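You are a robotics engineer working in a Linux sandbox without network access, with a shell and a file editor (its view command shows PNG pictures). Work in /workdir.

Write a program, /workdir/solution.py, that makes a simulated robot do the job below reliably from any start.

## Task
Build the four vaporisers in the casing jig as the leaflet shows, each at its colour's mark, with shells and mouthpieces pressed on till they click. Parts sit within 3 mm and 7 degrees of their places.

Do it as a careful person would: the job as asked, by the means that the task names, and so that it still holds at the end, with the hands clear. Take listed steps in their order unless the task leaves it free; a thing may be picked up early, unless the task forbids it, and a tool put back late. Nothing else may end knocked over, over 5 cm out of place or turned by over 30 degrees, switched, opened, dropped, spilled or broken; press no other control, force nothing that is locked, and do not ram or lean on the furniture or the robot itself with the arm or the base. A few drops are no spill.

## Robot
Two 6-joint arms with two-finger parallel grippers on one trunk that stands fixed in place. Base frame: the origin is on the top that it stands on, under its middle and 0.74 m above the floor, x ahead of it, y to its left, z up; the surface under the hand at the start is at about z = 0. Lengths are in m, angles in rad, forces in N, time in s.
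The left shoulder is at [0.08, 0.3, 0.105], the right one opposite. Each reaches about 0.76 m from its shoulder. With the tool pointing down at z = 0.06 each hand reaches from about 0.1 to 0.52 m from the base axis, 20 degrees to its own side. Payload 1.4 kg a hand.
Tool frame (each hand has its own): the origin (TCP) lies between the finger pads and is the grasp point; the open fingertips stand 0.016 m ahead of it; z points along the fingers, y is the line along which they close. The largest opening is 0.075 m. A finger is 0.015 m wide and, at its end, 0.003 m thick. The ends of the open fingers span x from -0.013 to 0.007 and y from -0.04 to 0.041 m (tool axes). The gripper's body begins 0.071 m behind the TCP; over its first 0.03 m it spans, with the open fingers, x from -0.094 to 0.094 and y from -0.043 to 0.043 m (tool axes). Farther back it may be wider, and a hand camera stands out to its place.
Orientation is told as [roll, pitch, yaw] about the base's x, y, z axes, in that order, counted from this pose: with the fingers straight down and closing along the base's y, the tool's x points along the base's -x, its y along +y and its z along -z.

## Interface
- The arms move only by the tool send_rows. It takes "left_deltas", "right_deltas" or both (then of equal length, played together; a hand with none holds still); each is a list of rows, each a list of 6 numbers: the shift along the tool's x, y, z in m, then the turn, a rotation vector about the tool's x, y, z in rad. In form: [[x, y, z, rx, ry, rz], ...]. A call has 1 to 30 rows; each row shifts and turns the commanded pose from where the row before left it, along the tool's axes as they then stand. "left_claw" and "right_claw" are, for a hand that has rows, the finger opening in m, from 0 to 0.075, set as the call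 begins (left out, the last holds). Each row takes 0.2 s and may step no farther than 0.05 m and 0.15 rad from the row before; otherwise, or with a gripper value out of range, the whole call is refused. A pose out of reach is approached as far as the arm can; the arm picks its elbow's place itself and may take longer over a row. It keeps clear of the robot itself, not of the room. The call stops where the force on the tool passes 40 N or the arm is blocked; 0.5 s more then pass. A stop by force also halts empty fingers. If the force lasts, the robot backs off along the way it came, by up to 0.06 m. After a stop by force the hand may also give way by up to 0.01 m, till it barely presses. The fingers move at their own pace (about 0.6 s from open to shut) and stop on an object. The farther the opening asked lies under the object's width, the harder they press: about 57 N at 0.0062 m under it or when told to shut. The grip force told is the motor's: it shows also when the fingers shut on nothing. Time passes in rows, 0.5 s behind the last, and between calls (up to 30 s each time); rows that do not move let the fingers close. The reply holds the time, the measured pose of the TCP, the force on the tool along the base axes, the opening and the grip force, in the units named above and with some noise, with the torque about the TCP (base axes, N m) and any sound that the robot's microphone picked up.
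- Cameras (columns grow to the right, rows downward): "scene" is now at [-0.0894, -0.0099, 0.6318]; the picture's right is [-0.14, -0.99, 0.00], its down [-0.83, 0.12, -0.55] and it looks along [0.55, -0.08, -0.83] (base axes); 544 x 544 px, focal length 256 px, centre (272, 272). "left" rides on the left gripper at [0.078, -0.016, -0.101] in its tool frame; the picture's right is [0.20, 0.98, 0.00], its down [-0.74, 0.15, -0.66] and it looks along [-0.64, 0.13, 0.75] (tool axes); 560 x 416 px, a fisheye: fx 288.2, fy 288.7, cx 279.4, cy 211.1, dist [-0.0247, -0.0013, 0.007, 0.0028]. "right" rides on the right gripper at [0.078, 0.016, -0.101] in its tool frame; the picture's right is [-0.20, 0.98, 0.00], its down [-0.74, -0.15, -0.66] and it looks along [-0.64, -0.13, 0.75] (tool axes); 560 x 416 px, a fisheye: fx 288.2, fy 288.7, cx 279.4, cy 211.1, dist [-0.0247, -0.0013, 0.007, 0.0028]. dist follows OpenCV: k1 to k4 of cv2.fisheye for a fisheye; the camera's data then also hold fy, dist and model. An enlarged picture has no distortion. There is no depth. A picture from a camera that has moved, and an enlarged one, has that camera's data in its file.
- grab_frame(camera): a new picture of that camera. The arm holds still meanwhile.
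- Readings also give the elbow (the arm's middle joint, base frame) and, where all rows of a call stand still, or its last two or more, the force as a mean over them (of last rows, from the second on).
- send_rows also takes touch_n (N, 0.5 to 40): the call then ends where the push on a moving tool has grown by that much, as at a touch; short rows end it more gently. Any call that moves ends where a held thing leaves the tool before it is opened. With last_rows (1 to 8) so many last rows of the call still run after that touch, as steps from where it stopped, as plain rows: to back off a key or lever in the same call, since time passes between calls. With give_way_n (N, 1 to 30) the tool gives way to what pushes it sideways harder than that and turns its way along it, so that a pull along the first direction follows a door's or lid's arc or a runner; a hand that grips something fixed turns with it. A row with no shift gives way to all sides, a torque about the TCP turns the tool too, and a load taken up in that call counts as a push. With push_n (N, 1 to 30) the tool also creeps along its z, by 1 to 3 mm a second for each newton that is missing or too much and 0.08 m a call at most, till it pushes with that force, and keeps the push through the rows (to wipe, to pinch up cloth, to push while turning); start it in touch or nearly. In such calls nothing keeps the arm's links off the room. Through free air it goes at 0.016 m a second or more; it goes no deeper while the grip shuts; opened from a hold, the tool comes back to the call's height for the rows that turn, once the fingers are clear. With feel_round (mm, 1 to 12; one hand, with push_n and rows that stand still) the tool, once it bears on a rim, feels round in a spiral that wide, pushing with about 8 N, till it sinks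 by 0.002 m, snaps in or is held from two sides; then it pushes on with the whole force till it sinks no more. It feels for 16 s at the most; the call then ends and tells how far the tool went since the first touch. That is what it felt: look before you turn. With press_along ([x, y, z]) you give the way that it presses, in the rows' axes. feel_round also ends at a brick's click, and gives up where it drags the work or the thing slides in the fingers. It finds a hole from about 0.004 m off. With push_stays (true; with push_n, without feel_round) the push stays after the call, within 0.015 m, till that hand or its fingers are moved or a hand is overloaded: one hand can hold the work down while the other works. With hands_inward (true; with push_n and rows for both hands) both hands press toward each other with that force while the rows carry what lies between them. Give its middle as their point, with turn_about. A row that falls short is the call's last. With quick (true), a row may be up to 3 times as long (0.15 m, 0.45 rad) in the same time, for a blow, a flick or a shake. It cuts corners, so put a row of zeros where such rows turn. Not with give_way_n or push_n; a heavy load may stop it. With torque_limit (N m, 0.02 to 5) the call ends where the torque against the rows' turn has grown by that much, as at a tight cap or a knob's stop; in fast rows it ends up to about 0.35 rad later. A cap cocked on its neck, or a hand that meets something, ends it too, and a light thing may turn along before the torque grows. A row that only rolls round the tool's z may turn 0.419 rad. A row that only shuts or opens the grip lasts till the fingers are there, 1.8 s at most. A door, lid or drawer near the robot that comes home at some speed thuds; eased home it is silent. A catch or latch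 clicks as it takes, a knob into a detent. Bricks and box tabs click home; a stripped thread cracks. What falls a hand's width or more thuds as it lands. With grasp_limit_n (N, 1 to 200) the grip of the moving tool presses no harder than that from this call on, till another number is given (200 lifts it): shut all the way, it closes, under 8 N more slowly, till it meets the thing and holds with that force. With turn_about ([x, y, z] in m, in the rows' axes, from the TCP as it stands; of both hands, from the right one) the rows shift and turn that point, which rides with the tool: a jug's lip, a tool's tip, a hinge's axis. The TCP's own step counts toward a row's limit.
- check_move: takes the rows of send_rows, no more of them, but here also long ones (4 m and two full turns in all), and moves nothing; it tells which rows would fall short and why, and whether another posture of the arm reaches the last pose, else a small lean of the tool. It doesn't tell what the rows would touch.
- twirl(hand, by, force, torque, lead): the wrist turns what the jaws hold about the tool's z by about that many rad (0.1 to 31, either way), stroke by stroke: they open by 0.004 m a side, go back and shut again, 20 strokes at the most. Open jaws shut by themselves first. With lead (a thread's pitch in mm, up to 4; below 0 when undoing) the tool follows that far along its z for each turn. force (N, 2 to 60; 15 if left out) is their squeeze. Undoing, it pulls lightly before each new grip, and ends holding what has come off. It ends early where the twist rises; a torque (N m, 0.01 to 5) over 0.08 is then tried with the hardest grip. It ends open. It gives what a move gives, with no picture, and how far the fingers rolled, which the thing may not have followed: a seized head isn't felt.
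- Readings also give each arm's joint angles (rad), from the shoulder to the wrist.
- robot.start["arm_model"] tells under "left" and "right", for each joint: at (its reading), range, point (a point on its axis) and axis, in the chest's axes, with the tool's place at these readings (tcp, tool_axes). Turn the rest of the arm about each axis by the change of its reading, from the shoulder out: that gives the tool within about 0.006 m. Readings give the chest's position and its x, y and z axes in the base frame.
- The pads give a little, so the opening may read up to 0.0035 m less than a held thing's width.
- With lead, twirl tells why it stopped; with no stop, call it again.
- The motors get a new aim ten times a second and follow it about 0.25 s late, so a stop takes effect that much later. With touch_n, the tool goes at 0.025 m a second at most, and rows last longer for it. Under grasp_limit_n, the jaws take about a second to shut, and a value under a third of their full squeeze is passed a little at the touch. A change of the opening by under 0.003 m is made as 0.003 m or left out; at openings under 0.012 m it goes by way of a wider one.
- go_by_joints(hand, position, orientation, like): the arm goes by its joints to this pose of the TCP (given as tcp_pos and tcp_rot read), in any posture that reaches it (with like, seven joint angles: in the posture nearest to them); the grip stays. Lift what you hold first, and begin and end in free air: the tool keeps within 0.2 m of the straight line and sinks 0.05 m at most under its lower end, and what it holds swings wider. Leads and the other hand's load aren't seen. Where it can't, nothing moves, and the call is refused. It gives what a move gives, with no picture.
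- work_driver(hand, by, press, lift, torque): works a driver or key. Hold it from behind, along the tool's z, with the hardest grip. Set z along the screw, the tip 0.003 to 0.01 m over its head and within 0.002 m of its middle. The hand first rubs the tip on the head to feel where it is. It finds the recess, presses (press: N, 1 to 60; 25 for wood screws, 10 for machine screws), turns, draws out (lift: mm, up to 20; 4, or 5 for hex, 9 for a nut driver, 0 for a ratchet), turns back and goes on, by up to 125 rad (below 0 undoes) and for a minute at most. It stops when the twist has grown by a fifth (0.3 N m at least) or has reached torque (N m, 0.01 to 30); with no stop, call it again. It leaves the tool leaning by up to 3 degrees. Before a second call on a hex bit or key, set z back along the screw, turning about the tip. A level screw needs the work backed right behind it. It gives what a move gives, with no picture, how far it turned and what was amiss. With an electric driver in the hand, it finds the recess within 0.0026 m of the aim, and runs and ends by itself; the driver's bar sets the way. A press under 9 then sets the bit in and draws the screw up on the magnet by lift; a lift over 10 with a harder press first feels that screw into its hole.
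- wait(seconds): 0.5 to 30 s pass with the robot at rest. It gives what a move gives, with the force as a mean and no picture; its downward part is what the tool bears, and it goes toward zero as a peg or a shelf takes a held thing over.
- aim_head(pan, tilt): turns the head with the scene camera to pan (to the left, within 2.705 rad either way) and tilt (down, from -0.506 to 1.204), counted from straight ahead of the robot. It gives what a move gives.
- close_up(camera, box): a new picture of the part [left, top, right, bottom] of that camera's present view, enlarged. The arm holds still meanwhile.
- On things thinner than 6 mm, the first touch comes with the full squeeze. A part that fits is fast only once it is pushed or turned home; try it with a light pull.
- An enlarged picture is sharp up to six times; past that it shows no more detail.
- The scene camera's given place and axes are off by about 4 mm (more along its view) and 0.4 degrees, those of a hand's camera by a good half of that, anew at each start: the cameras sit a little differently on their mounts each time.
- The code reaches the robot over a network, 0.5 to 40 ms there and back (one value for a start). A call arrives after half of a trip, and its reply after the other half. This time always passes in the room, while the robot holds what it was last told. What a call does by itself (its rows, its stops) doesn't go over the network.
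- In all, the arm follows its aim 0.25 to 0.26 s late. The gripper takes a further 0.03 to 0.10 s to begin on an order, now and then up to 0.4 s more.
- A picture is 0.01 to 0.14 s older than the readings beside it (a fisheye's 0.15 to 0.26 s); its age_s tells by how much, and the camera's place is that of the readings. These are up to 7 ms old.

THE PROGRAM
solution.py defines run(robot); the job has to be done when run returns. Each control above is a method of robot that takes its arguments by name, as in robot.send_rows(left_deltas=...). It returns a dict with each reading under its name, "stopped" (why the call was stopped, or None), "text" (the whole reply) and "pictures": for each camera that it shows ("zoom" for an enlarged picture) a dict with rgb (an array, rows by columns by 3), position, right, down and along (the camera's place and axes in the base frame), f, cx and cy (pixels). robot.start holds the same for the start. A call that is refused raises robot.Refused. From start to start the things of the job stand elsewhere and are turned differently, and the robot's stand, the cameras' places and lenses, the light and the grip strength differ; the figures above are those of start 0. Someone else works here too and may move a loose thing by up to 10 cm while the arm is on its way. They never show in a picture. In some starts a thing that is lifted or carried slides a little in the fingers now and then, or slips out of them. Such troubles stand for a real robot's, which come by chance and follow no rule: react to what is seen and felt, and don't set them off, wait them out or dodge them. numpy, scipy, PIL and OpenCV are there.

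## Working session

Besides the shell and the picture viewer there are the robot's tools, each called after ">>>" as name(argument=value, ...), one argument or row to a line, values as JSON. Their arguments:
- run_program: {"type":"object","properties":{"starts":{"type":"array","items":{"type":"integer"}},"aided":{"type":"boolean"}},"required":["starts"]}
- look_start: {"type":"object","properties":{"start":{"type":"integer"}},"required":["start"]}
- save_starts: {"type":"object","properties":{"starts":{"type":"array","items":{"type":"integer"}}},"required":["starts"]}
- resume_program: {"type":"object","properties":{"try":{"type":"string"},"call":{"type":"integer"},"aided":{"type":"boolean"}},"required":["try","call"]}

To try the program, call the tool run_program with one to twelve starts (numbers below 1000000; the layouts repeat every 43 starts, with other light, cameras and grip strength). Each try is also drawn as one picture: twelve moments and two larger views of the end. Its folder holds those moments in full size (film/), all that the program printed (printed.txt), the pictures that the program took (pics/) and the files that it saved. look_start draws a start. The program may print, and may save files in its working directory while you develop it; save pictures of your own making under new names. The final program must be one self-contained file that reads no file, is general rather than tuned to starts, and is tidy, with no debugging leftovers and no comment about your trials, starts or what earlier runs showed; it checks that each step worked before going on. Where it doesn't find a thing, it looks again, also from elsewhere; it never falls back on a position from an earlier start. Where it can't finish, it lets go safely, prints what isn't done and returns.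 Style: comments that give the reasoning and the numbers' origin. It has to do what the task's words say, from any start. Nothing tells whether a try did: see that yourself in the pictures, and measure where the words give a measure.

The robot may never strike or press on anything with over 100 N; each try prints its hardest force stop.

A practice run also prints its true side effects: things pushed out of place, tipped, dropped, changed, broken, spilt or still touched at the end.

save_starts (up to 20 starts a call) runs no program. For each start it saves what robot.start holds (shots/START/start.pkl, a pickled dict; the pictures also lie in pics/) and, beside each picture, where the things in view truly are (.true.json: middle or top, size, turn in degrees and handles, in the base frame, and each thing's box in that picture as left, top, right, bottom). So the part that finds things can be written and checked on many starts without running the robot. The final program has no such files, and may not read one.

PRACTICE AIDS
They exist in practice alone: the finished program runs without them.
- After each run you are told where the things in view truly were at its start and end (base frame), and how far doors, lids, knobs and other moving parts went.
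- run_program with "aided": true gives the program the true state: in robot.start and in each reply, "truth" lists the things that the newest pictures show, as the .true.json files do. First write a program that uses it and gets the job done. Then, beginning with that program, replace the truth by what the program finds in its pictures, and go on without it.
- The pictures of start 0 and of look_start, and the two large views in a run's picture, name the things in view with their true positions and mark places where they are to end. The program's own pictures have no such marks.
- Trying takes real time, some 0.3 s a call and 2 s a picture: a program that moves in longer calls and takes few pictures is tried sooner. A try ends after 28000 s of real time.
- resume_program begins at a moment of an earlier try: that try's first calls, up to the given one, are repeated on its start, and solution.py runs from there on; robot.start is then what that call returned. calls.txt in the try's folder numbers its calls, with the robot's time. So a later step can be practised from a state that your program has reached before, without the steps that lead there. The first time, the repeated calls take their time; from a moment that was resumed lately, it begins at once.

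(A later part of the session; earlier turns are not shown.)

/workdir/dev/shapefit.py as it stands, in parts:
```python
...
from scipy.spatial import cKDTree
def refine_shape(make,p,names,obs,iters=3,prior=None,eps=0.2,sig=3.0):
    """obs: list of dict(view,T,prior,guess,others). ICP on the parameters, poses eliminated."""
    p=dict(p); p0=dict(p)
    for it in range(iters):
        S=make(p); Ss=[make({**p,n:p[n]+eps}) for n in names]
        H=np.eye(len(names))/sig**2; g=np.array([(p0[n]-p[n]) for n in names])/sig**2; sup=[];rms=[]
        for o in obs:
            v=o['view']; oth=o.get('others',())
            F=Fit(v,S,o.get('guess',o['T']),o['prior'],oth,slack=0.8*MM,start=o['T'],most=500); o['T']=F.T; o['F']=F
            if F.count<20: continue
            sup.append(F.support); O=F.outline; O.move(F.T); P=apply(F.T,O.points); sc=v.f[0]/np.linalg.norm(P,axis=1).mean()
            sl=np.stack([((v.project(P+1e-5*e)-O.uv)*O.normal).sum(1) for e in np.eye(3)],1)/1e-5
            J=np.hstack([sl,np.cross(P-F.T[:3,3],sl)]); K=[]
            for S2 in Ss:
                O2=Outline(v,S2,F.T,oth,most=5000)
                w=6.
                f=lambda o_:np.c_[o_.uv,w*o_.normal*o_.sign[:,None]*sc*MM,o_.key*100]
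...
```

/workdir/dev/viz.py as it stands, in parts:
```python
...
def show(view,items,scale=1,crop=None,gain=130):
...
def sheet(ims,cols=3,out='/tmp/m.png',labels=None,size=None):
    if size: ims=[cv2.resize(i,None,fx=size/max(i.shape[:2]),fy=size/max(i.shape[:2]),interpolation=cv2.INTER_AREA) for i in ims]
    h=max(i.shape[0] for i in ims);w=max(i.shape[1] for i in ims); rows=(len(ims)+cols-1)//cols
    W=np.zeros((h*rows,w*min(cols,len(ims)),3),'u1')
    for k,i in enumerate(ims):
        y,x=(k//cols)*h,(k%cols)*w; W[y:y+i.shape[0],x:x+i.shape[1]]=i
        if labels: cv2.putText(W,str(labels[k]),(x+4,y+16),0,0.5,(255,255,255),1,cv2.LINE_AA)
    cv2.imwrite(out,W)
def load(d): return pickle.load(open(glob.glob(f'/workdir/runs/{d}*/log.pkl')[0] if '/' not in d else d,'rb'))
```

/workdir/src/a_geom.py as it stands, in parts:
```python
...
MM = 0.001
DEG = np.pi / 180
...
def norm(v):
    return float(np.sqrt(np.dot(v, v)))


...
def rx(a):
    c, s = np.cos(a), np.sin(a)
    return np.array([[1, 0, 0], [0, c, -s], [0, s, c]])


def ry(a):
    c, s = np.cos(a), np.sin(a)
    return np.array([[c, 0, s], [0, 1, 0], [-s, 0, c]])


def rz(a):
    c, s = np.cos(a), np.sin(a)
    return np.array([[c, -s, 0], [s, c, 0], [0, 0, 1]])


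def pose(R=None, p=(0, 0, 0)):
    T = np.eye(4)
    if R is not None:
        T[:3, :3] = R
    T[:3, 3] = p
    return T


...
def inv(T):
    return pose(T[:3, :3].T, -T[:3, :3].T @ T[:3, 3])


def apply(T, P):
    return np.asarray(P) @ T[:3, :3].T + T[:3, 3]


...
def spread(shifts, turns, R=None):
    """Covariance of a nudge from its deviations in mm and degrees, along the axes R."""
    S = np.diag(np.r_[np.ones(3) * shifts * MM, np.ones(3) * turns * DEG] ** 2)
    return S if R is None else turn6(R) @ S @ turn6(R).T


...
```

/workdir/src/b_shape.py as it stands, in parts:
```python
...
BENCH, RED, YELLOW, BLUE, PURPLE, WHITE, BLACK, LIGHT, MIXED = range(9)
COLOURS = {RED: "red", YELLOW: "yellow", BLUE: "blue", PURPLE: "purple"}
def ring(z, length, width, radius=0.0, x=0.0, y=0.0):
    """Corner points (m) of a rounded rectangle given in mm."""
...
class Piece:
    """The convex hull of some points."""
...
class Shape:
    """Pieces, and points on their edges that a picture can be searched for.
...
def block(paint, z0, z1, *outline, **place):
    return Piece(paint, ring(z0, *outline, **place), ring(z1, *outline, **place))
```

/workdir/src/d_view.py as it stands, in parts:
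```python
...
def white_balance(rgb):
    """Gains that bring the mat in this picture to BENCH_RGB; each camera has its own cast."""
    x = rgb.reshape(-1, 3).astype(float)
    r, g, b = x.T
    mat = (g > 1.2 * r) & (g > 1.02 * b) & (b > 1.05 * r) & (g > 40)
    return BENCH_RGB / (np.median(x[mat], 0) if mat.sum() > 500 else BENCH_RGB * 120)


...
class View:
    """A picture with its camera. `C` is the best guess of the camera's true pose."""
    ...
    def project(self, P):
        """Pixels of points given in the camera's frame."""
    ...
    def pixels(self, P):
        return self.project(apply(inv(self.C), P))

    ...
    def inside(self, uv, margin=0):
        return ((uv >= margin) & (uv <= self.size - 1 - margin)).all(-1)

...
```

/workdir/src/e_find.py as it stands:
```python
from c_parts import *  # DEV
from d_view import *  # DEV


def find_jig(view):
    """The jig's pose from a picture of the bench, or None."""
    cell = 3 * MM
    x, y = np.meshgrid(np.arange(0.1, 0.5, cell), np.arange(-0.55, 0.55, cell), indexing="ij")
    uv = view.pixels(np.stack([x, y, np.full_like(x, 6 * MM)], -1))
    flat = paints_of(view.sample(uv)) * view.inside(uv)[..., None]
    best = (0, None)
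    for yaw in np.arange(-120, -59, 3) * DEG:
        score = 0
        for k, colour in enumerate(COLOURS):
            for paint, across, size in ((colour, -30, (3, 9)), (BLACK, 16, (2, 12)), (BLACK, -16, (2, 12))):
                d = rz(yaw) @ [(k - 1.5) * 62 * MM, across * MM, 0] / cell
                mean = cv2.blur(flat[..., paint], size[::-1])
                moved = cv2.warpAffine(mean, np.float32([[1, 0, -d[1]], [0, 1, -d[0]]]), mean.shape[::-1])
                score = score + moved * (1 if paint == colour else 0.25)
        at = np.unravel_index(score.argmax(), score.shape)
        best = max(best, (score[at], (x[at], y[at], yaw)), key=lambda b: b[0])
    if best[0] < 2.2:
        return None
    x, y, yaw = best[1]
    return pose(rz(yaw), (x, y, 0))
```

View /tmp/m.png

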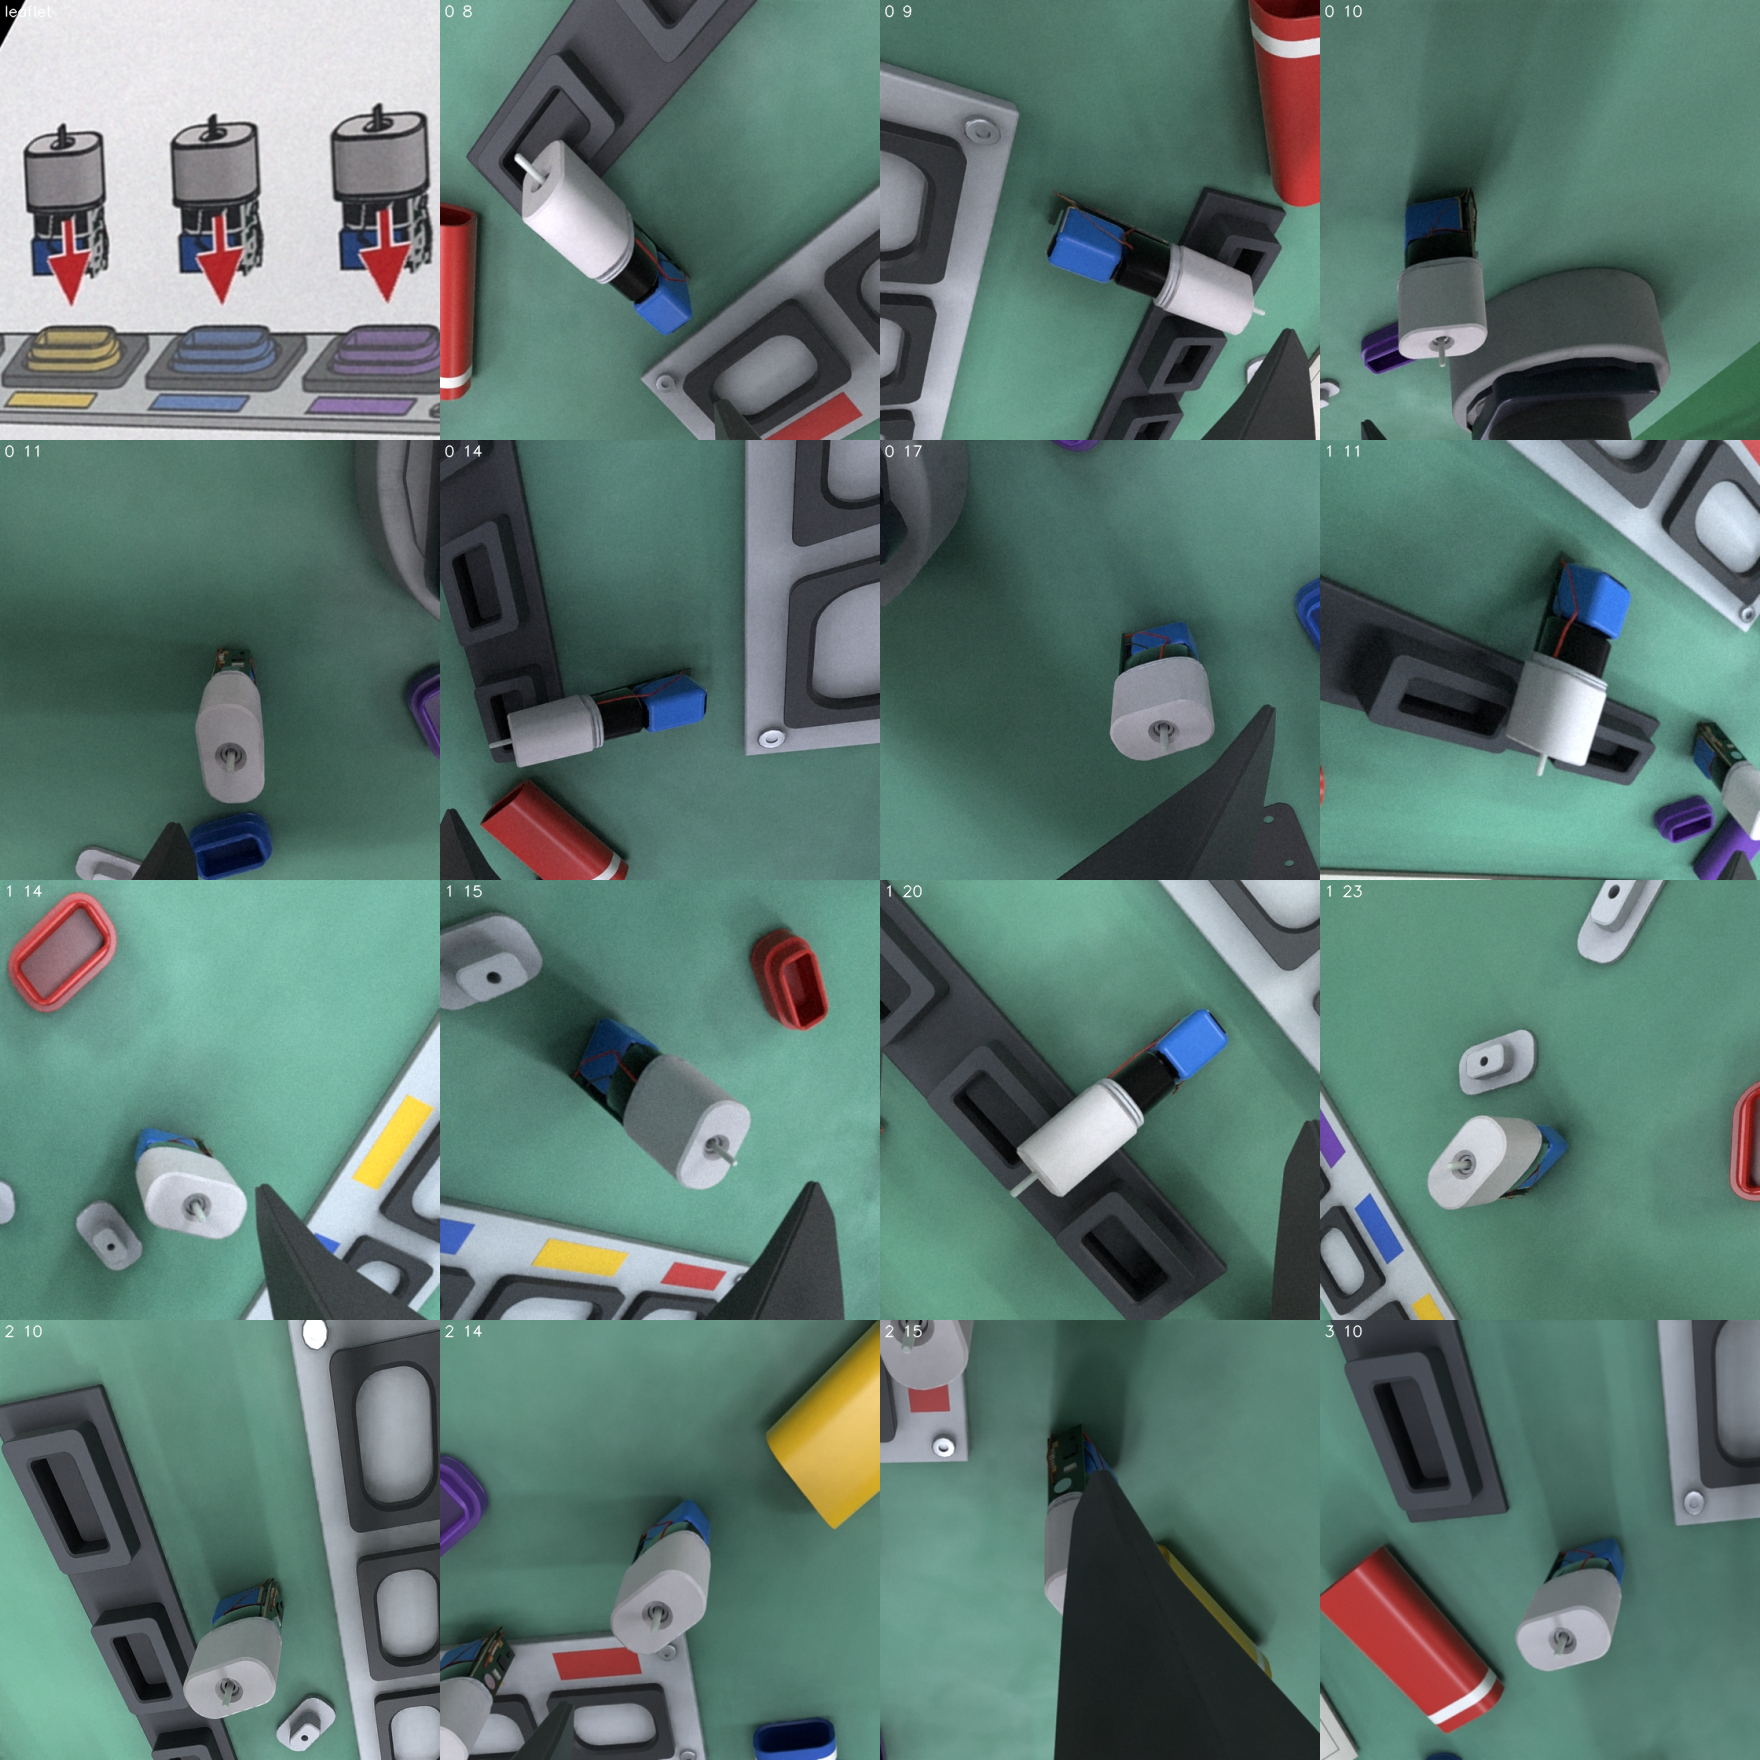

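```bash
cd /workdir
cat > dev/models.py <<'E'
import sys; sys.path.insert(0,'/workdir/src')
from b_shape import *
CAP_P=dict(r=9.,h=9.,cb=0.6,sl=33.6,sw=19.6,sr=7.,c=1.0,H=17.)
def make_cap(p=CAP_P,paint=RED):
    body=Piece(paint,ring(0,38-2*p['cb'],24-2*p['cb'],p['r']-p['cb']),ring(p['cb'],38,24,p['r']),ring(p['h'],38,24,p['r']))
    c=p['c']
    sp=Piece(paint,ring(p['h'],p['sl'],p['sw'],p['sr']),ring(p['H']-c,p['sl'],p['sw'],p['sr']),ring(p['H'],p['sl']-2*c,p['sw']-2*c,p['sr']-c))
    return Shape([body,sp],[(ring(p['H'],29.5,15.5,2),1)])
SHELL_P=dict(r=9.,b0=63.,b1=67.,H=73.)
def make_shell(p=SHELL_P,paint=RED):
    o=(38,24,p['r'])
    return Shape([block(paint,0,p['b0'],*o),block(WHITE,p['b0'],p['b1'],*o),block(paint,p['b1'],p['H'],*o)],[(ring(p['H'],34,20,7),1),(ring(0,34,20,7),-1)])
SEAL_P=dict(r=7.,t=2.,bl=16.,bw=9.,br=2.5,H=14.,c=0.6,L=32.,W=18.)
def make_seal(p=SEAL_P):
    c=p['c']
    return Shape([block(WHITE,0,p['t'],p['L'],p['W'],p['r']),Piece(WHITE,ring(p['t'],p['bl'],p['bw'],p['br']),ring(p['H']-c,p['bl'],p['bw'],p['br']),ring(p['H'],p['bl']-2*c,p['bw']-2*c,p['br']-c)),block(BLACK,p['H']-.1,p['H']+.05,p.get('hole',3.4),p.get('hole',3.4),p.get('hole',3.4)/2-.01)],spacing=1.5*MM)
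MOUTH_P=dict(r=9.,sl=33.6,sw=19.6,sr=7.,c=1.0,z1=5.,z2=12.,z3=19.,nl=22.,nw=11.,nr=4.,H=31.,nc=1.2,tl=22.,tw=11.)
def make_mouth(p=MOUTH_P,paint=RED):
    c=p['c'];n=p['nc']
    return Shape([Piece(paint,ring(0,p['sl']-2*c,p['sw']-2*c,p['sr']-c),ring(c,p['sl'],p['sw'],p['sr']),ring(p['z1'],p['sl'],p['sw'],p['sr'])),
      Piece(paint,ring(p['z1'],38,24,p['r']),ring(p['z2'],38,24,p['r']),ring(p['z3'],p['nl'],p['nw'],p['nr'])),
      Piece(paint,ring(p['z3'],p['nl'],p['nw'],p['nr']),ring(p['H']-n,p['tl'],p['tw'],p['nr']),ring(p['H'],p['tl']-2*n,p['tw']-2*n,p['nr']-n))],[(ring(0,29,15,5),-1),(ring(p['H'],10,3,1.4),1)])
CORE_P=dict(r=7.,z0=41.,z1=72.,L=32.,W=18.,bx0=-14.,bx1=9.,bw=14.,bz0=1.,bz1=22.,kx0=-11.,kx1=10.,kw=14.,kr=6.,px=13.,pw=14.,H=80.,pin=2.4)
def make_core(p=CORE_P):
    return Shape([block(WHITE,p['z0'],p['z1'],p['L'],p['W'],p['r']),
      block(BLUE,p['bz0'],p['bz1'],p['bx1']-p['bx0'],p['bw'],1.5,x=(p['bx0']+p['bx1'])/2),
      block(BLACK,p['bz1'],p['z0'],p['kx1']-p['kx0'],p['kw'],p['kr'],x=(p['kx0']+p['kx1'])/2),
      block(MIXED,0,p['z0'],p['px']-p['bx1'],p['pw'],x=(p['px']+p['bx1'])/2),
      block(MIXED,p['z1'],p['H'],p['pin'],p['pin'],p['pin']/2-.01)],[(ring(p['z1'],9,9,4.49),1)])
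MAKE=dict(cap=make_cap,shell=make_shell,seal=make_seal,mouthpiece=make_mouth,core=make_core)
PAR=dict(cap=CAP_P,shell=SHELL_P,seal=SEAL_P,mouthpiece=MOUTH_P,core=CORE_P)
E
cat > /tmp/a.py <<'E'
import sys; sys.path.insert(0,'/workdir/dev')
from viz import *
from models import *
CN={v:k for k,v in COLOURS.items()}
def shape_of(name):
    w=name.split(); k=w[-1]
    return k,(MAKE[k](PAR[k],CN[w[0]]) if w[0] in CN else MAKE[k](PAR[k])),CN.get(w[0])
obs=[];ims=[];lab=[]
for run in ('007_start0','007_start1','007_start2','007_start3','005_start0'):
    L=load(run); truth={}
    for p in L:
        for o in p['truth'] or []: truth[tuple(o['centre'])]=o
    for i,p in enumerate(L):
        if p['tag'].startswith('scene') or 'frame' in p['tag'] or 'leaflet' in p['tag']: continue
        v=View(p,white_balance(p['rgb']))
        for c,o in truth.items():
            u=v.pixels(np.array(c)); d=norm(np.array(c)-v.C[:3,3])
            if not v.inside(u,110) or d>0.27 or apply(inv(v.C),c)[2]<0: continue
            k,S,col=shape_of(o['name']); t=o['tilt']*DEG; best=None
            Rs=[rz(o['yaw']*DEG+f)@M for f in ((0,np.pi) if k=='core' else (0,)) for M in ([np.eye(3)] if t<0.1 else [rx(t),rx(-t)]+([ry(t),ry(-t)] if k=='core' else []))]
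            for R in Rs:
                T=inv(v.C)@pose(R,np.array(c)-R@S.centre)
                F=Fit(v,S,T,spread(12,3),slack=14*MM)
                if F.count>40 and (best is None or F.support>best[0].support): best=(F,T,R)
            if best and best[0].support>0.3:
                F,T,R=best
                obs.append(dict(kind=k,col=col,run=run,i=i,T=F.T,guess=T,prior=spread(12,3),support=F.support,truth=o,R=R))
                if k=='core': print(run,i,o['yaw'],o['tilt'],np.round(R[:,0],2),round(F.support,2))
pickle.dump(obs,open('/tmp/obs.pkl','wb'))
for k in MAKE: print(k,np.round([o['support'] for o in obs if o['kind']==k],2))
E
time python3 /tmp/a.py
```

```text
007_start0 8 -4.0 67 [ 0.39 -0.03 -0.92] 0.62
007_start0 9 -4.0 67 [ 0.39 -0.03 -0.92] 0.56
007_start0 10 -180.0 0 [-1. -0.  0.] 0.63
007_start0 11 -180.0 0 [-1. -0.  0.] 0.83
007_start0 14 -4.0 67 [-0.39  0.03  0.92] 0.61
007_start0 15 -4.0 67 [ 0.39 -0.03 -0.92] 0.62
007_start0 17 -180.0 0 [-1. -0.  0.] 0.61
007_start1 11 -2.0 66 [ 0.41 -0.01 -0.91] 0.34
007_start1 12 -2.0 66 [ 0.41 -0.01 -0.91] 0.43
007_start1 14 10.0 0 [-0.98 -0.17  0.  ] 0.69
007_start1 15 10.0 0 [0.98 0.17 0.  ] 0.56
007_start1 20 -2.0 66 [-0.41  0.01  0.91] 0.76
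007_start1 21 -153.0 0 [0.89 0.45 0.  ] 0.66
007_start1 22 -153.0 0 [-0.89 -0.45  0.  ] 0.59
007_start1 23 10.0 0 [-0.98 -0.17  0.  ] 0.67
007_start1 24 10.0 0 [0.98 0.17 0.  ] 0.68
007_start2 14 -59.0 0 [ 0.52 -0.86  0.  ] 0.56
007_start2 17 -170.0 0 [-0.98 -0.17  0.  ] 0.64
007_start3 10 11.0 0 [-0.98 -0.19  0.  ] 0.67
007_start3 11 55.0 0 [0.57 0.82 0.  ] 0.61
007_start3 12 -71.0 68 [ 0.33 -0.95  0.  ] 0.5
007_start3 16 11.0 0 [-0.98 -0.19  0.  ] 0.64
007_start3 17 11.0 0 [0.98 0.19 0.  ] 0.42
005_start0 16 -4.0 67 [ 0.39 -0.03 -0.92] 0.52
005_start0 28 -180.0 0 [-1. -0.  0.] 0.67
005_start0 30 -180.0 0 [-1. -0.  0.] 0.68
cap [0.67 0.95 0.64 0.97]
shell [0.54 0.87 0.85 0.62 0.74 0.68 0.81 0.46]
seal [1.   0.99 0.95 0.97 1.  ]
mouthpiece [0.92 0.94 0.89 1.   0.89 0.89 0.97 0.91]
core [0.62 0.56 0.63 0.83 0.61 0.62 0.61 0.34 0.43 0.69 0.56 0.76 0.66 0.59 0.67 0.68 0.56 0.64 0.67 0.61 0.5  0.64 0.42 0.52 0.67 0.68]
real	0m5.516s
user	0m5.488s
sys	0m0.196s
```

```bash
cd /workdir && sed -i "s/for f in ((0,np.pi) if k=='core' else (0,))/for f in (0,)/; s/\[ry(t),ry(-t)\] if k/[ry(t)] if k/; s/if k=='core': print.*/pass/" /tmp/a.py && python3 /tmp/a.py && cp /tmp/a.py dev/mkobs.py && cat > /tmp/b.py <<'E'
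import sys; sys.path.insert(0,'/workdir/dev')
from shapefit import *
from models import *
obs=pickle.load(open('/tmp/obs.pkl','rb')); LL={}
for o in obs:
    L=LL.setdefault(o['run'],None) or load(o['run']); LL[o['run']]=L; p=L[o['i']]
    v=View(p,white_balance(p['rgb']))
    if o['col']:   # recolour trick: keep own colour
        pass
    o['view']=v
import shapefit
def run(kind,names,its=4):
    O=[o for o in obs if o['kind']==kind]
    if O[0]['col']:
        # map every colour to RED by swapping the key in Outline
        class F2(Fit): pass
    cols={id(o['view']):o['col'] for o in O}
    p=refine_shape(MAKE[kind],PAR[kind],names,O,its,cols=cols)
    ims=[]
    for o in O:
        S=MAKE[kind](p,o['col']) if o['col'] else MAKE[kind](p)
        u=o['view'].project(apply(o['T'],S.corners)); c=(u.min(0)+u.max(0))/2; r=np.ptp(u,axis=0).max()/2+12
        ims.append(show(o['view'],[(S,o['T'])],2,np.clip(np.r_[c-r,c+r],0,560),gain=170))
    return p,ims
if __name__=='__main__':
    ims=[]
    for k,n in (('cap','r h cb sl sw sr c H'),('seal','r t bl bw br H c hole'),('mouthpiece','r sl sw sr c z1 z2 z3 nl nw nr H nc tl tw'),('shell','r b0 b1 H')):
        PAR['seal'].setdefault('hole',3.4)
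        p,i=run(k,n.split()); ims+=i[:4]
    sheet(ims,4,size=430)
E
python3 - <<'E'
import re
s=open('/workdir/dev/shapefit.py').read()
s=s.replace("eps=0.2,sig=3.0):","eps=0.2,sig=3.0,cols={}):")
s=s.replace("        S=make(p); Ss=[make({**p,n:p[n]+eps}) for n in names]\n","        made={}\n")
s=s.replace("            v=o['view']; oth=o.get('others',())\n","            v=o['view']; oth=o.get('others',()); c=cols.get(id(v)); a=(c,) if c else ()\n            if c not in made: made[c]=make(p,*a),[make({**p,n:p[n]+eps},*a) for n in names]\n            S,Ss=made[c]\n")
open('/workdir/dev/shapefit.py','w').write(s)
E
time python3 /tmp/b.py
```

```text
cap [0.67 0.95 0.64 0.97]
shell [0.54 0.87 0.85 0.62 0.74 0.68 0.81 0.46]
seal [1.   0.99 0.95 0.97 1.  ]
mouthpiece [0.92 0.94 0.89 1.   0.89 0.89 0.97 0.91]
core [0.62 0.56 0.63 0.83 0.52 0.62 0.61 0.34 0.43 0.63 0.56 0.67 0.63 0.59 0.59 0.68 0.56 0.64 0.66 0.61 0.5  0.62 0.42 0.52 0.67 0.68]
support 0.81 rms mm 0.125 4
support 0.809 rms mm 0.115 4
support 0.812 rms mm 0.109 4
support 0.829 rms mm 0.119 4
{'r': (9.07, 0.1), 'h': (9.03, 0.32), 'cb': (-0.23, 0.42), 'sl': (33.89, 0.23), 'sw': (19.73, 0.32), 'sr': (6.9, 0.21), 'c': (1.59, 0.19), 'H': (16.51, 0.41)}
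support 0.986 rms mm 0.111 5
support 0.986 rms mm 0.1 5
support 0.99 rms mm 0.099 5
support 0.992 rms mm 0.098 5
{'r': (6.79, 0.07), 't': (1.87, 0.07), 'bl': (16.0, 3.0), 'bw': (9.0, 3.0), 'br': (2.5, 3.0), 'H': (13.38, 0.18), 'c': (0.6, 3.0), 'hole': (3.28, 0.04)}
support 0.917 rms mm 0.12 8
support 0.968 rms mm 0.106 8
support 0.969 rms mm 0.098 8
support 0.969 rms mm 0.096 8
{'r': (8.85, 0.09), 'sl': (33.73, 0.09), 'sw': (19.66, 0.09), 'sr': (7.12, 0.1), 'c': (1.07, 0.05), 'z1': (4.96, 0.05), 'z2': (12.55, 0.08), 'z3': (19.47, 0.09), 'nl': (23.56, 0.12), 'nw': (10.39, 0.31), 'nr': (4.83, 0.12), 'H': (31.58, 0.07), 'nc': (1.34, 0.06), 'tl': (22.62, 0.09), 'tw': (10.4, 0.09)}
support 0.694 rms mm 0.127 8
support 0.777 rms mm 0.137 8
support 0.835 rms mm 0.103 8
support 0.836 rms mm 0.104 8
{'r': (9.24, 0.08), 'b0': (61.93, 0.08), 'b1': (67.12, 0.08), 'H': (73.24, 0.09)}
real	0m5.960s
user	0m5.712s
sys	0m0.469s
```

View /tmp/m.png

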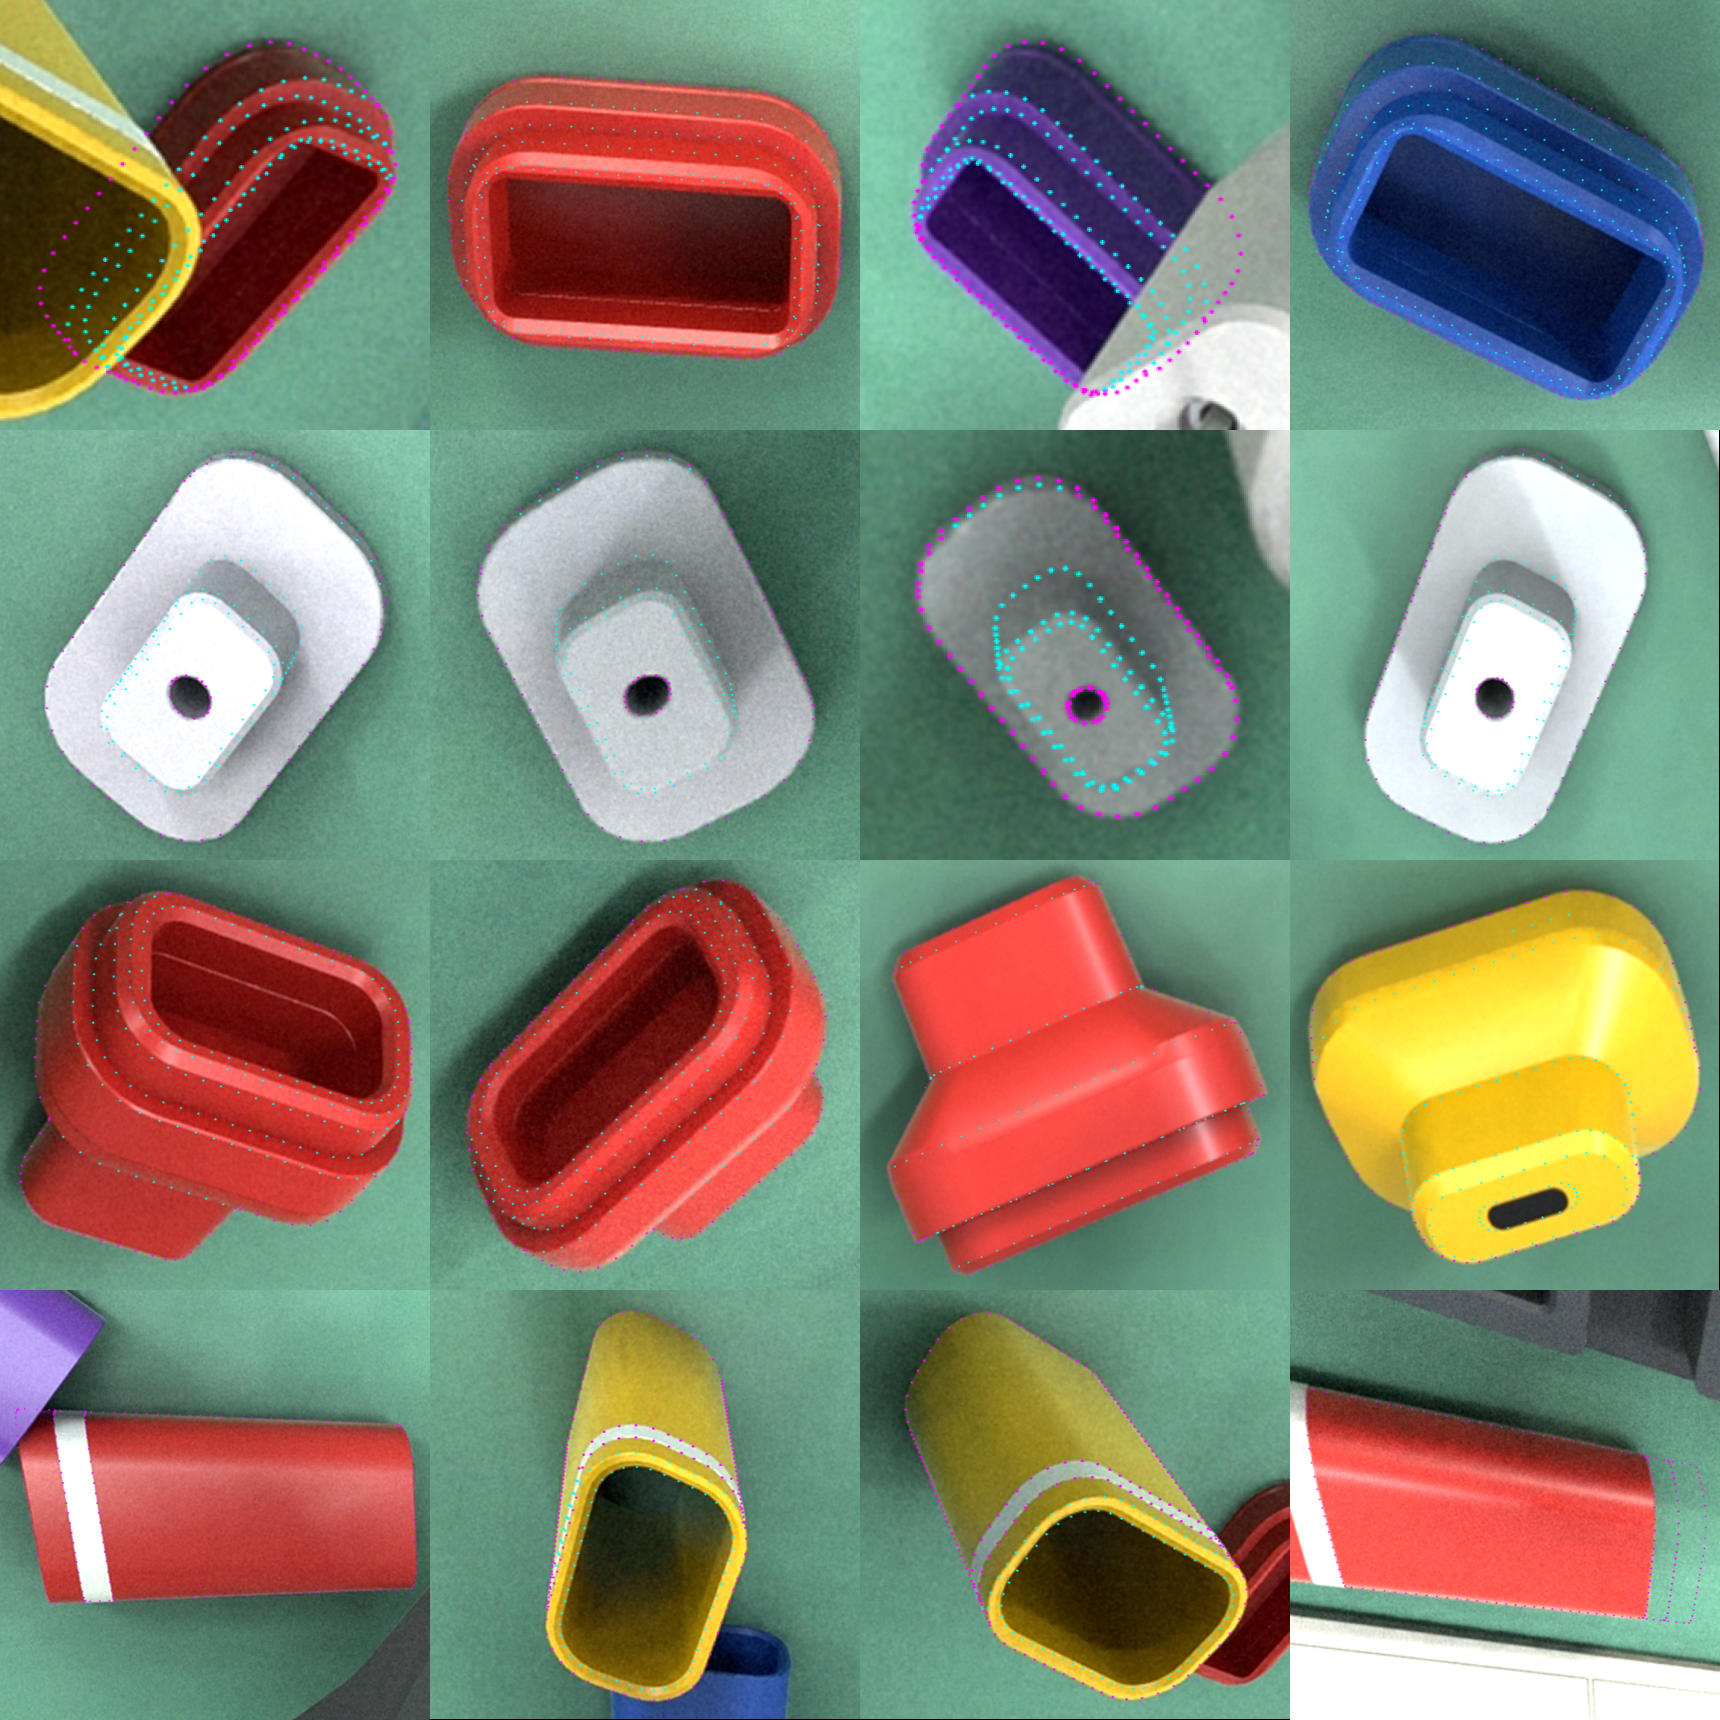

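```bash
cd /workdir && cp /tmp/b.py dev/partfit.py && cat > /tmp/c.py <<'E'
import sys; sys.path.insert(0,'/workdir/dev')
from partfit import *
PAR['core'].update(z0=43,bw=13.5)
p,ims=run('core','r z0 z1 bx0 bx1 bw bz0 bz1 kx0 kx1 kw kr'.split(),5)
print(np.round([o['F'].support for o in obs if o['kind']=='core'],2))
sheet([ims[i] for i in (0,1,2,3,4,7,10,11,12,13,16,20)],4,size=430)
E
time python3 /tmp/c.py
```

```text
support 0.571 rms mm 0.169 26
support 0.601 rms mm 0.148 26
support 0.632 rms mm 0.142 26
support 0.652 rms mm 0.137 26
support 0.661 rms mm 0.138 26
{'r': (8.07, 0.07), 'z0': (41.47, 0.13), 'z1': (70.79, 0.18), 'bx0': (-12.41, 0.06), 'bx1': (8.44, 0.14), 'bw': (12.96, 0.06), 'bz0': (3.29, 0.14), 'bz1': (22.23, 0.11), 'kx0': (-11.39, 0.11), 'kx1': (10.98, 0.25), 'kw': (14.16, 0.07), 'kr': (7.07, 0.19)}
[0.74 0.52 0.68 0.96 0.53 0.64 0.74 0.4  0.47 0.76 0.68 0.63 0.74 0.59 0.75 0.79 0.66 0.77 0.73 0.71 0.64 0.68 0.44 0.47 0.72 0.72]
real	0m6.757s
user	0m6.585s
sys	0m0.417s
```

View /tmp/m.png

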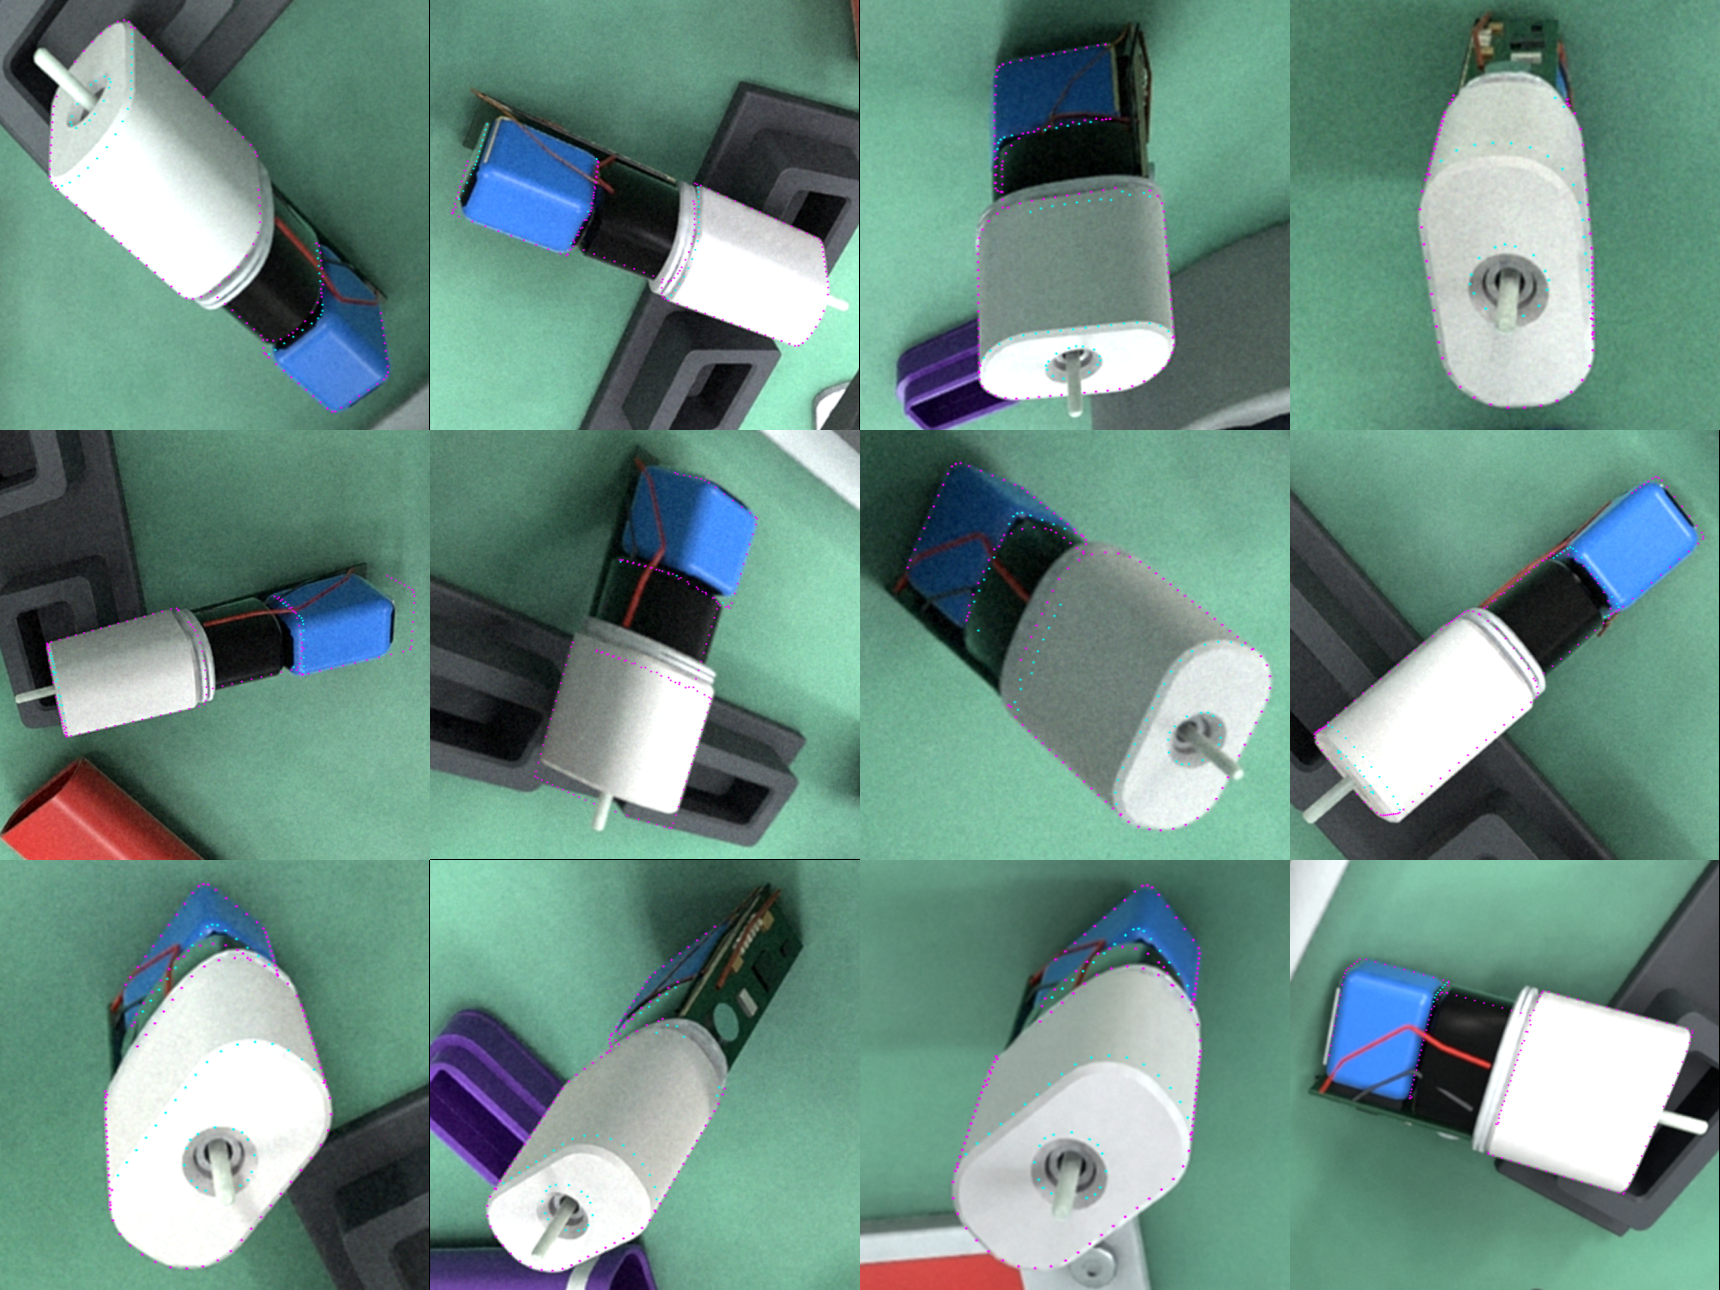

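```bash
cd /workdir && python3 - <<'E'
s=open('dev/models.py').read()
a=s.index("CORE_P=");b=s.index("MAKE=")
s=s[:a]+'''CORE_P=dict(r=7.5,zr=38.5,z0=42.5,z1=70.,c=1.,L=31.5,W=17.5,RL=32.,RW=18.,rr=7.5,bx0=-12.4,bx1=8.5,bw=13.,bz0=3.,bz1=21.,bc=1.,kx0=-11.4,kx1=10.,kw=14.,kr=6.5,px=13.,pw=14.,H=80.,pin=2.4)
def make_core(p=CORE_P):
    c=p['c'];b=p['bc'];bl=p['bx1']-p['bx0'];bx=(p['bx0']+p['bx1'])/2
    return Shape([Piece(WHITE,ring(p['z0'],p['L'],p['W'],p['r']),ring(p['z1']-c,p['L'],p['W'],p['r']),ring(p['z1'],p['L']-2*c,p['W']-2*c,p['r']-c)),
      block(WHITE,p['zr'],p['z0'],p['RL'],p['RW'],p['rr']),
      Piece(BLUE,ring(p['bz0'],bl-2*b,p['bw']-2*b,.6,x=bx),ring(p['bz0']+b,bl,p['bw'],1.6,x=bx),ring(p['bz1']-b,bl,p['bw'],1.6,x=bx),ring(p['bz1'],bl-2*b,p['bw']-2*b,.6,x=bx)),
      block(BLACK,p['bz1'],p['zr'],p['kx1']-p['kx0'],p['kw'],p['kr'],x=(p['kx0']+p['kx1'])/2),
      block(MIXED,0,p['zr'],p['px']-p['bx1'],p['pw'],x=(p['px']+p['bx1'])/2),
      block(WHITE,p['z1'],p['H'],p['pin'],p['pin'],p['pin']/2-.01)],[(ring(p['z1'],9,9,4.49),1)])
'''+s[b:]
open('dev/models.py','w').write(s)
E
python3 dev/mkobs.py; cat > /tmp/c.py <<'E'
import sys; sys.path.insert(0,'/workdir/dev')
from partfit import *
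p,ims=run('core','r zr z0 z1 c L W rr bx0 bx1 bw bz0 bz1 kx0 kx1 kw kr pin'.split(),7)
print(np.round([o['F'].support for o in obs if o['kind']=='core'],2))
print(np.round(np.mean([norm(o['T'][:3,3])/norm(o['guess'][:3,3]) for o in obs if o['kind']=='core']),3))
sheet([ims[i] for i in (0,1,2,3,4,7,10,11,12,13,16,20)],4,size=430)
E
time python3 /tmp/c.py
```

```text
cap [0.67 0.95 0.64 0.97]
shell [0.54 0.87 0.85 0.62 0.74 0.68 0.81 0.46]
seal [1.   0.99 0.95 0.97 1.  ]
mouthpiece [0.92 0.94 0.89 1.   0.89 0.89 0.97 0.91]
core [0.82 0.62 0.67 0.91 0.8  0.75 0.87 0.33 0.59 0.81 0.65 0.78 0.86 0.59 0.83 0.82 0.79 0.78 0.83 0.78 0.63 0.77 0.47 0.66 0.81 0.76]
support 0.73 rms mm 0.167 26
support 0.749 rms mm 0.154 26
support 0.762 rms mm 0.145 26
support 0.771 rms mm 0.142 26
support 0.774 rms mm 0.142 26
support 0.776 rms mm 0.141 26
support 0.783 rms mm 0.14 26
{'r': (8.02, 0.06), 'zr': (37.91, 0.06), 'z0': (42.48, 0.09), 'z1': (70.51, 0.04), 'c': (1.17, 0.04), 'L': (31.58, 0.06), 'W': (18.5, 0.04), 'rr': (8.21, 0.06), 'bx0': (-12.29, 0.03), 'bx1': (8.29, 0.18), 'bw': (13.02, 0.05), 'bz0': (3.45, 0.08), 'bz1': (21.25, 0.06), 'kx0': (-11.98, 0.05), 'kx1': (9.76, 0.18), 'kw': (14.33, 0.04), 'kr': (6.89, 0.11), 'pin': (2.12, 0.07)}
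[0.84 0.71 0.82 0.94 0.83 0.8  0.85 0.3  0.7  0.79 0.8  0.88 0.91 0.67 0.83 0.89 0.81 0.82 0.88 0.84 0.65 0.83 0.61 0.71 0.84 0.82]
0.992
real	0m13.927s
user	0m24.917s
sys	0m0.451s
```

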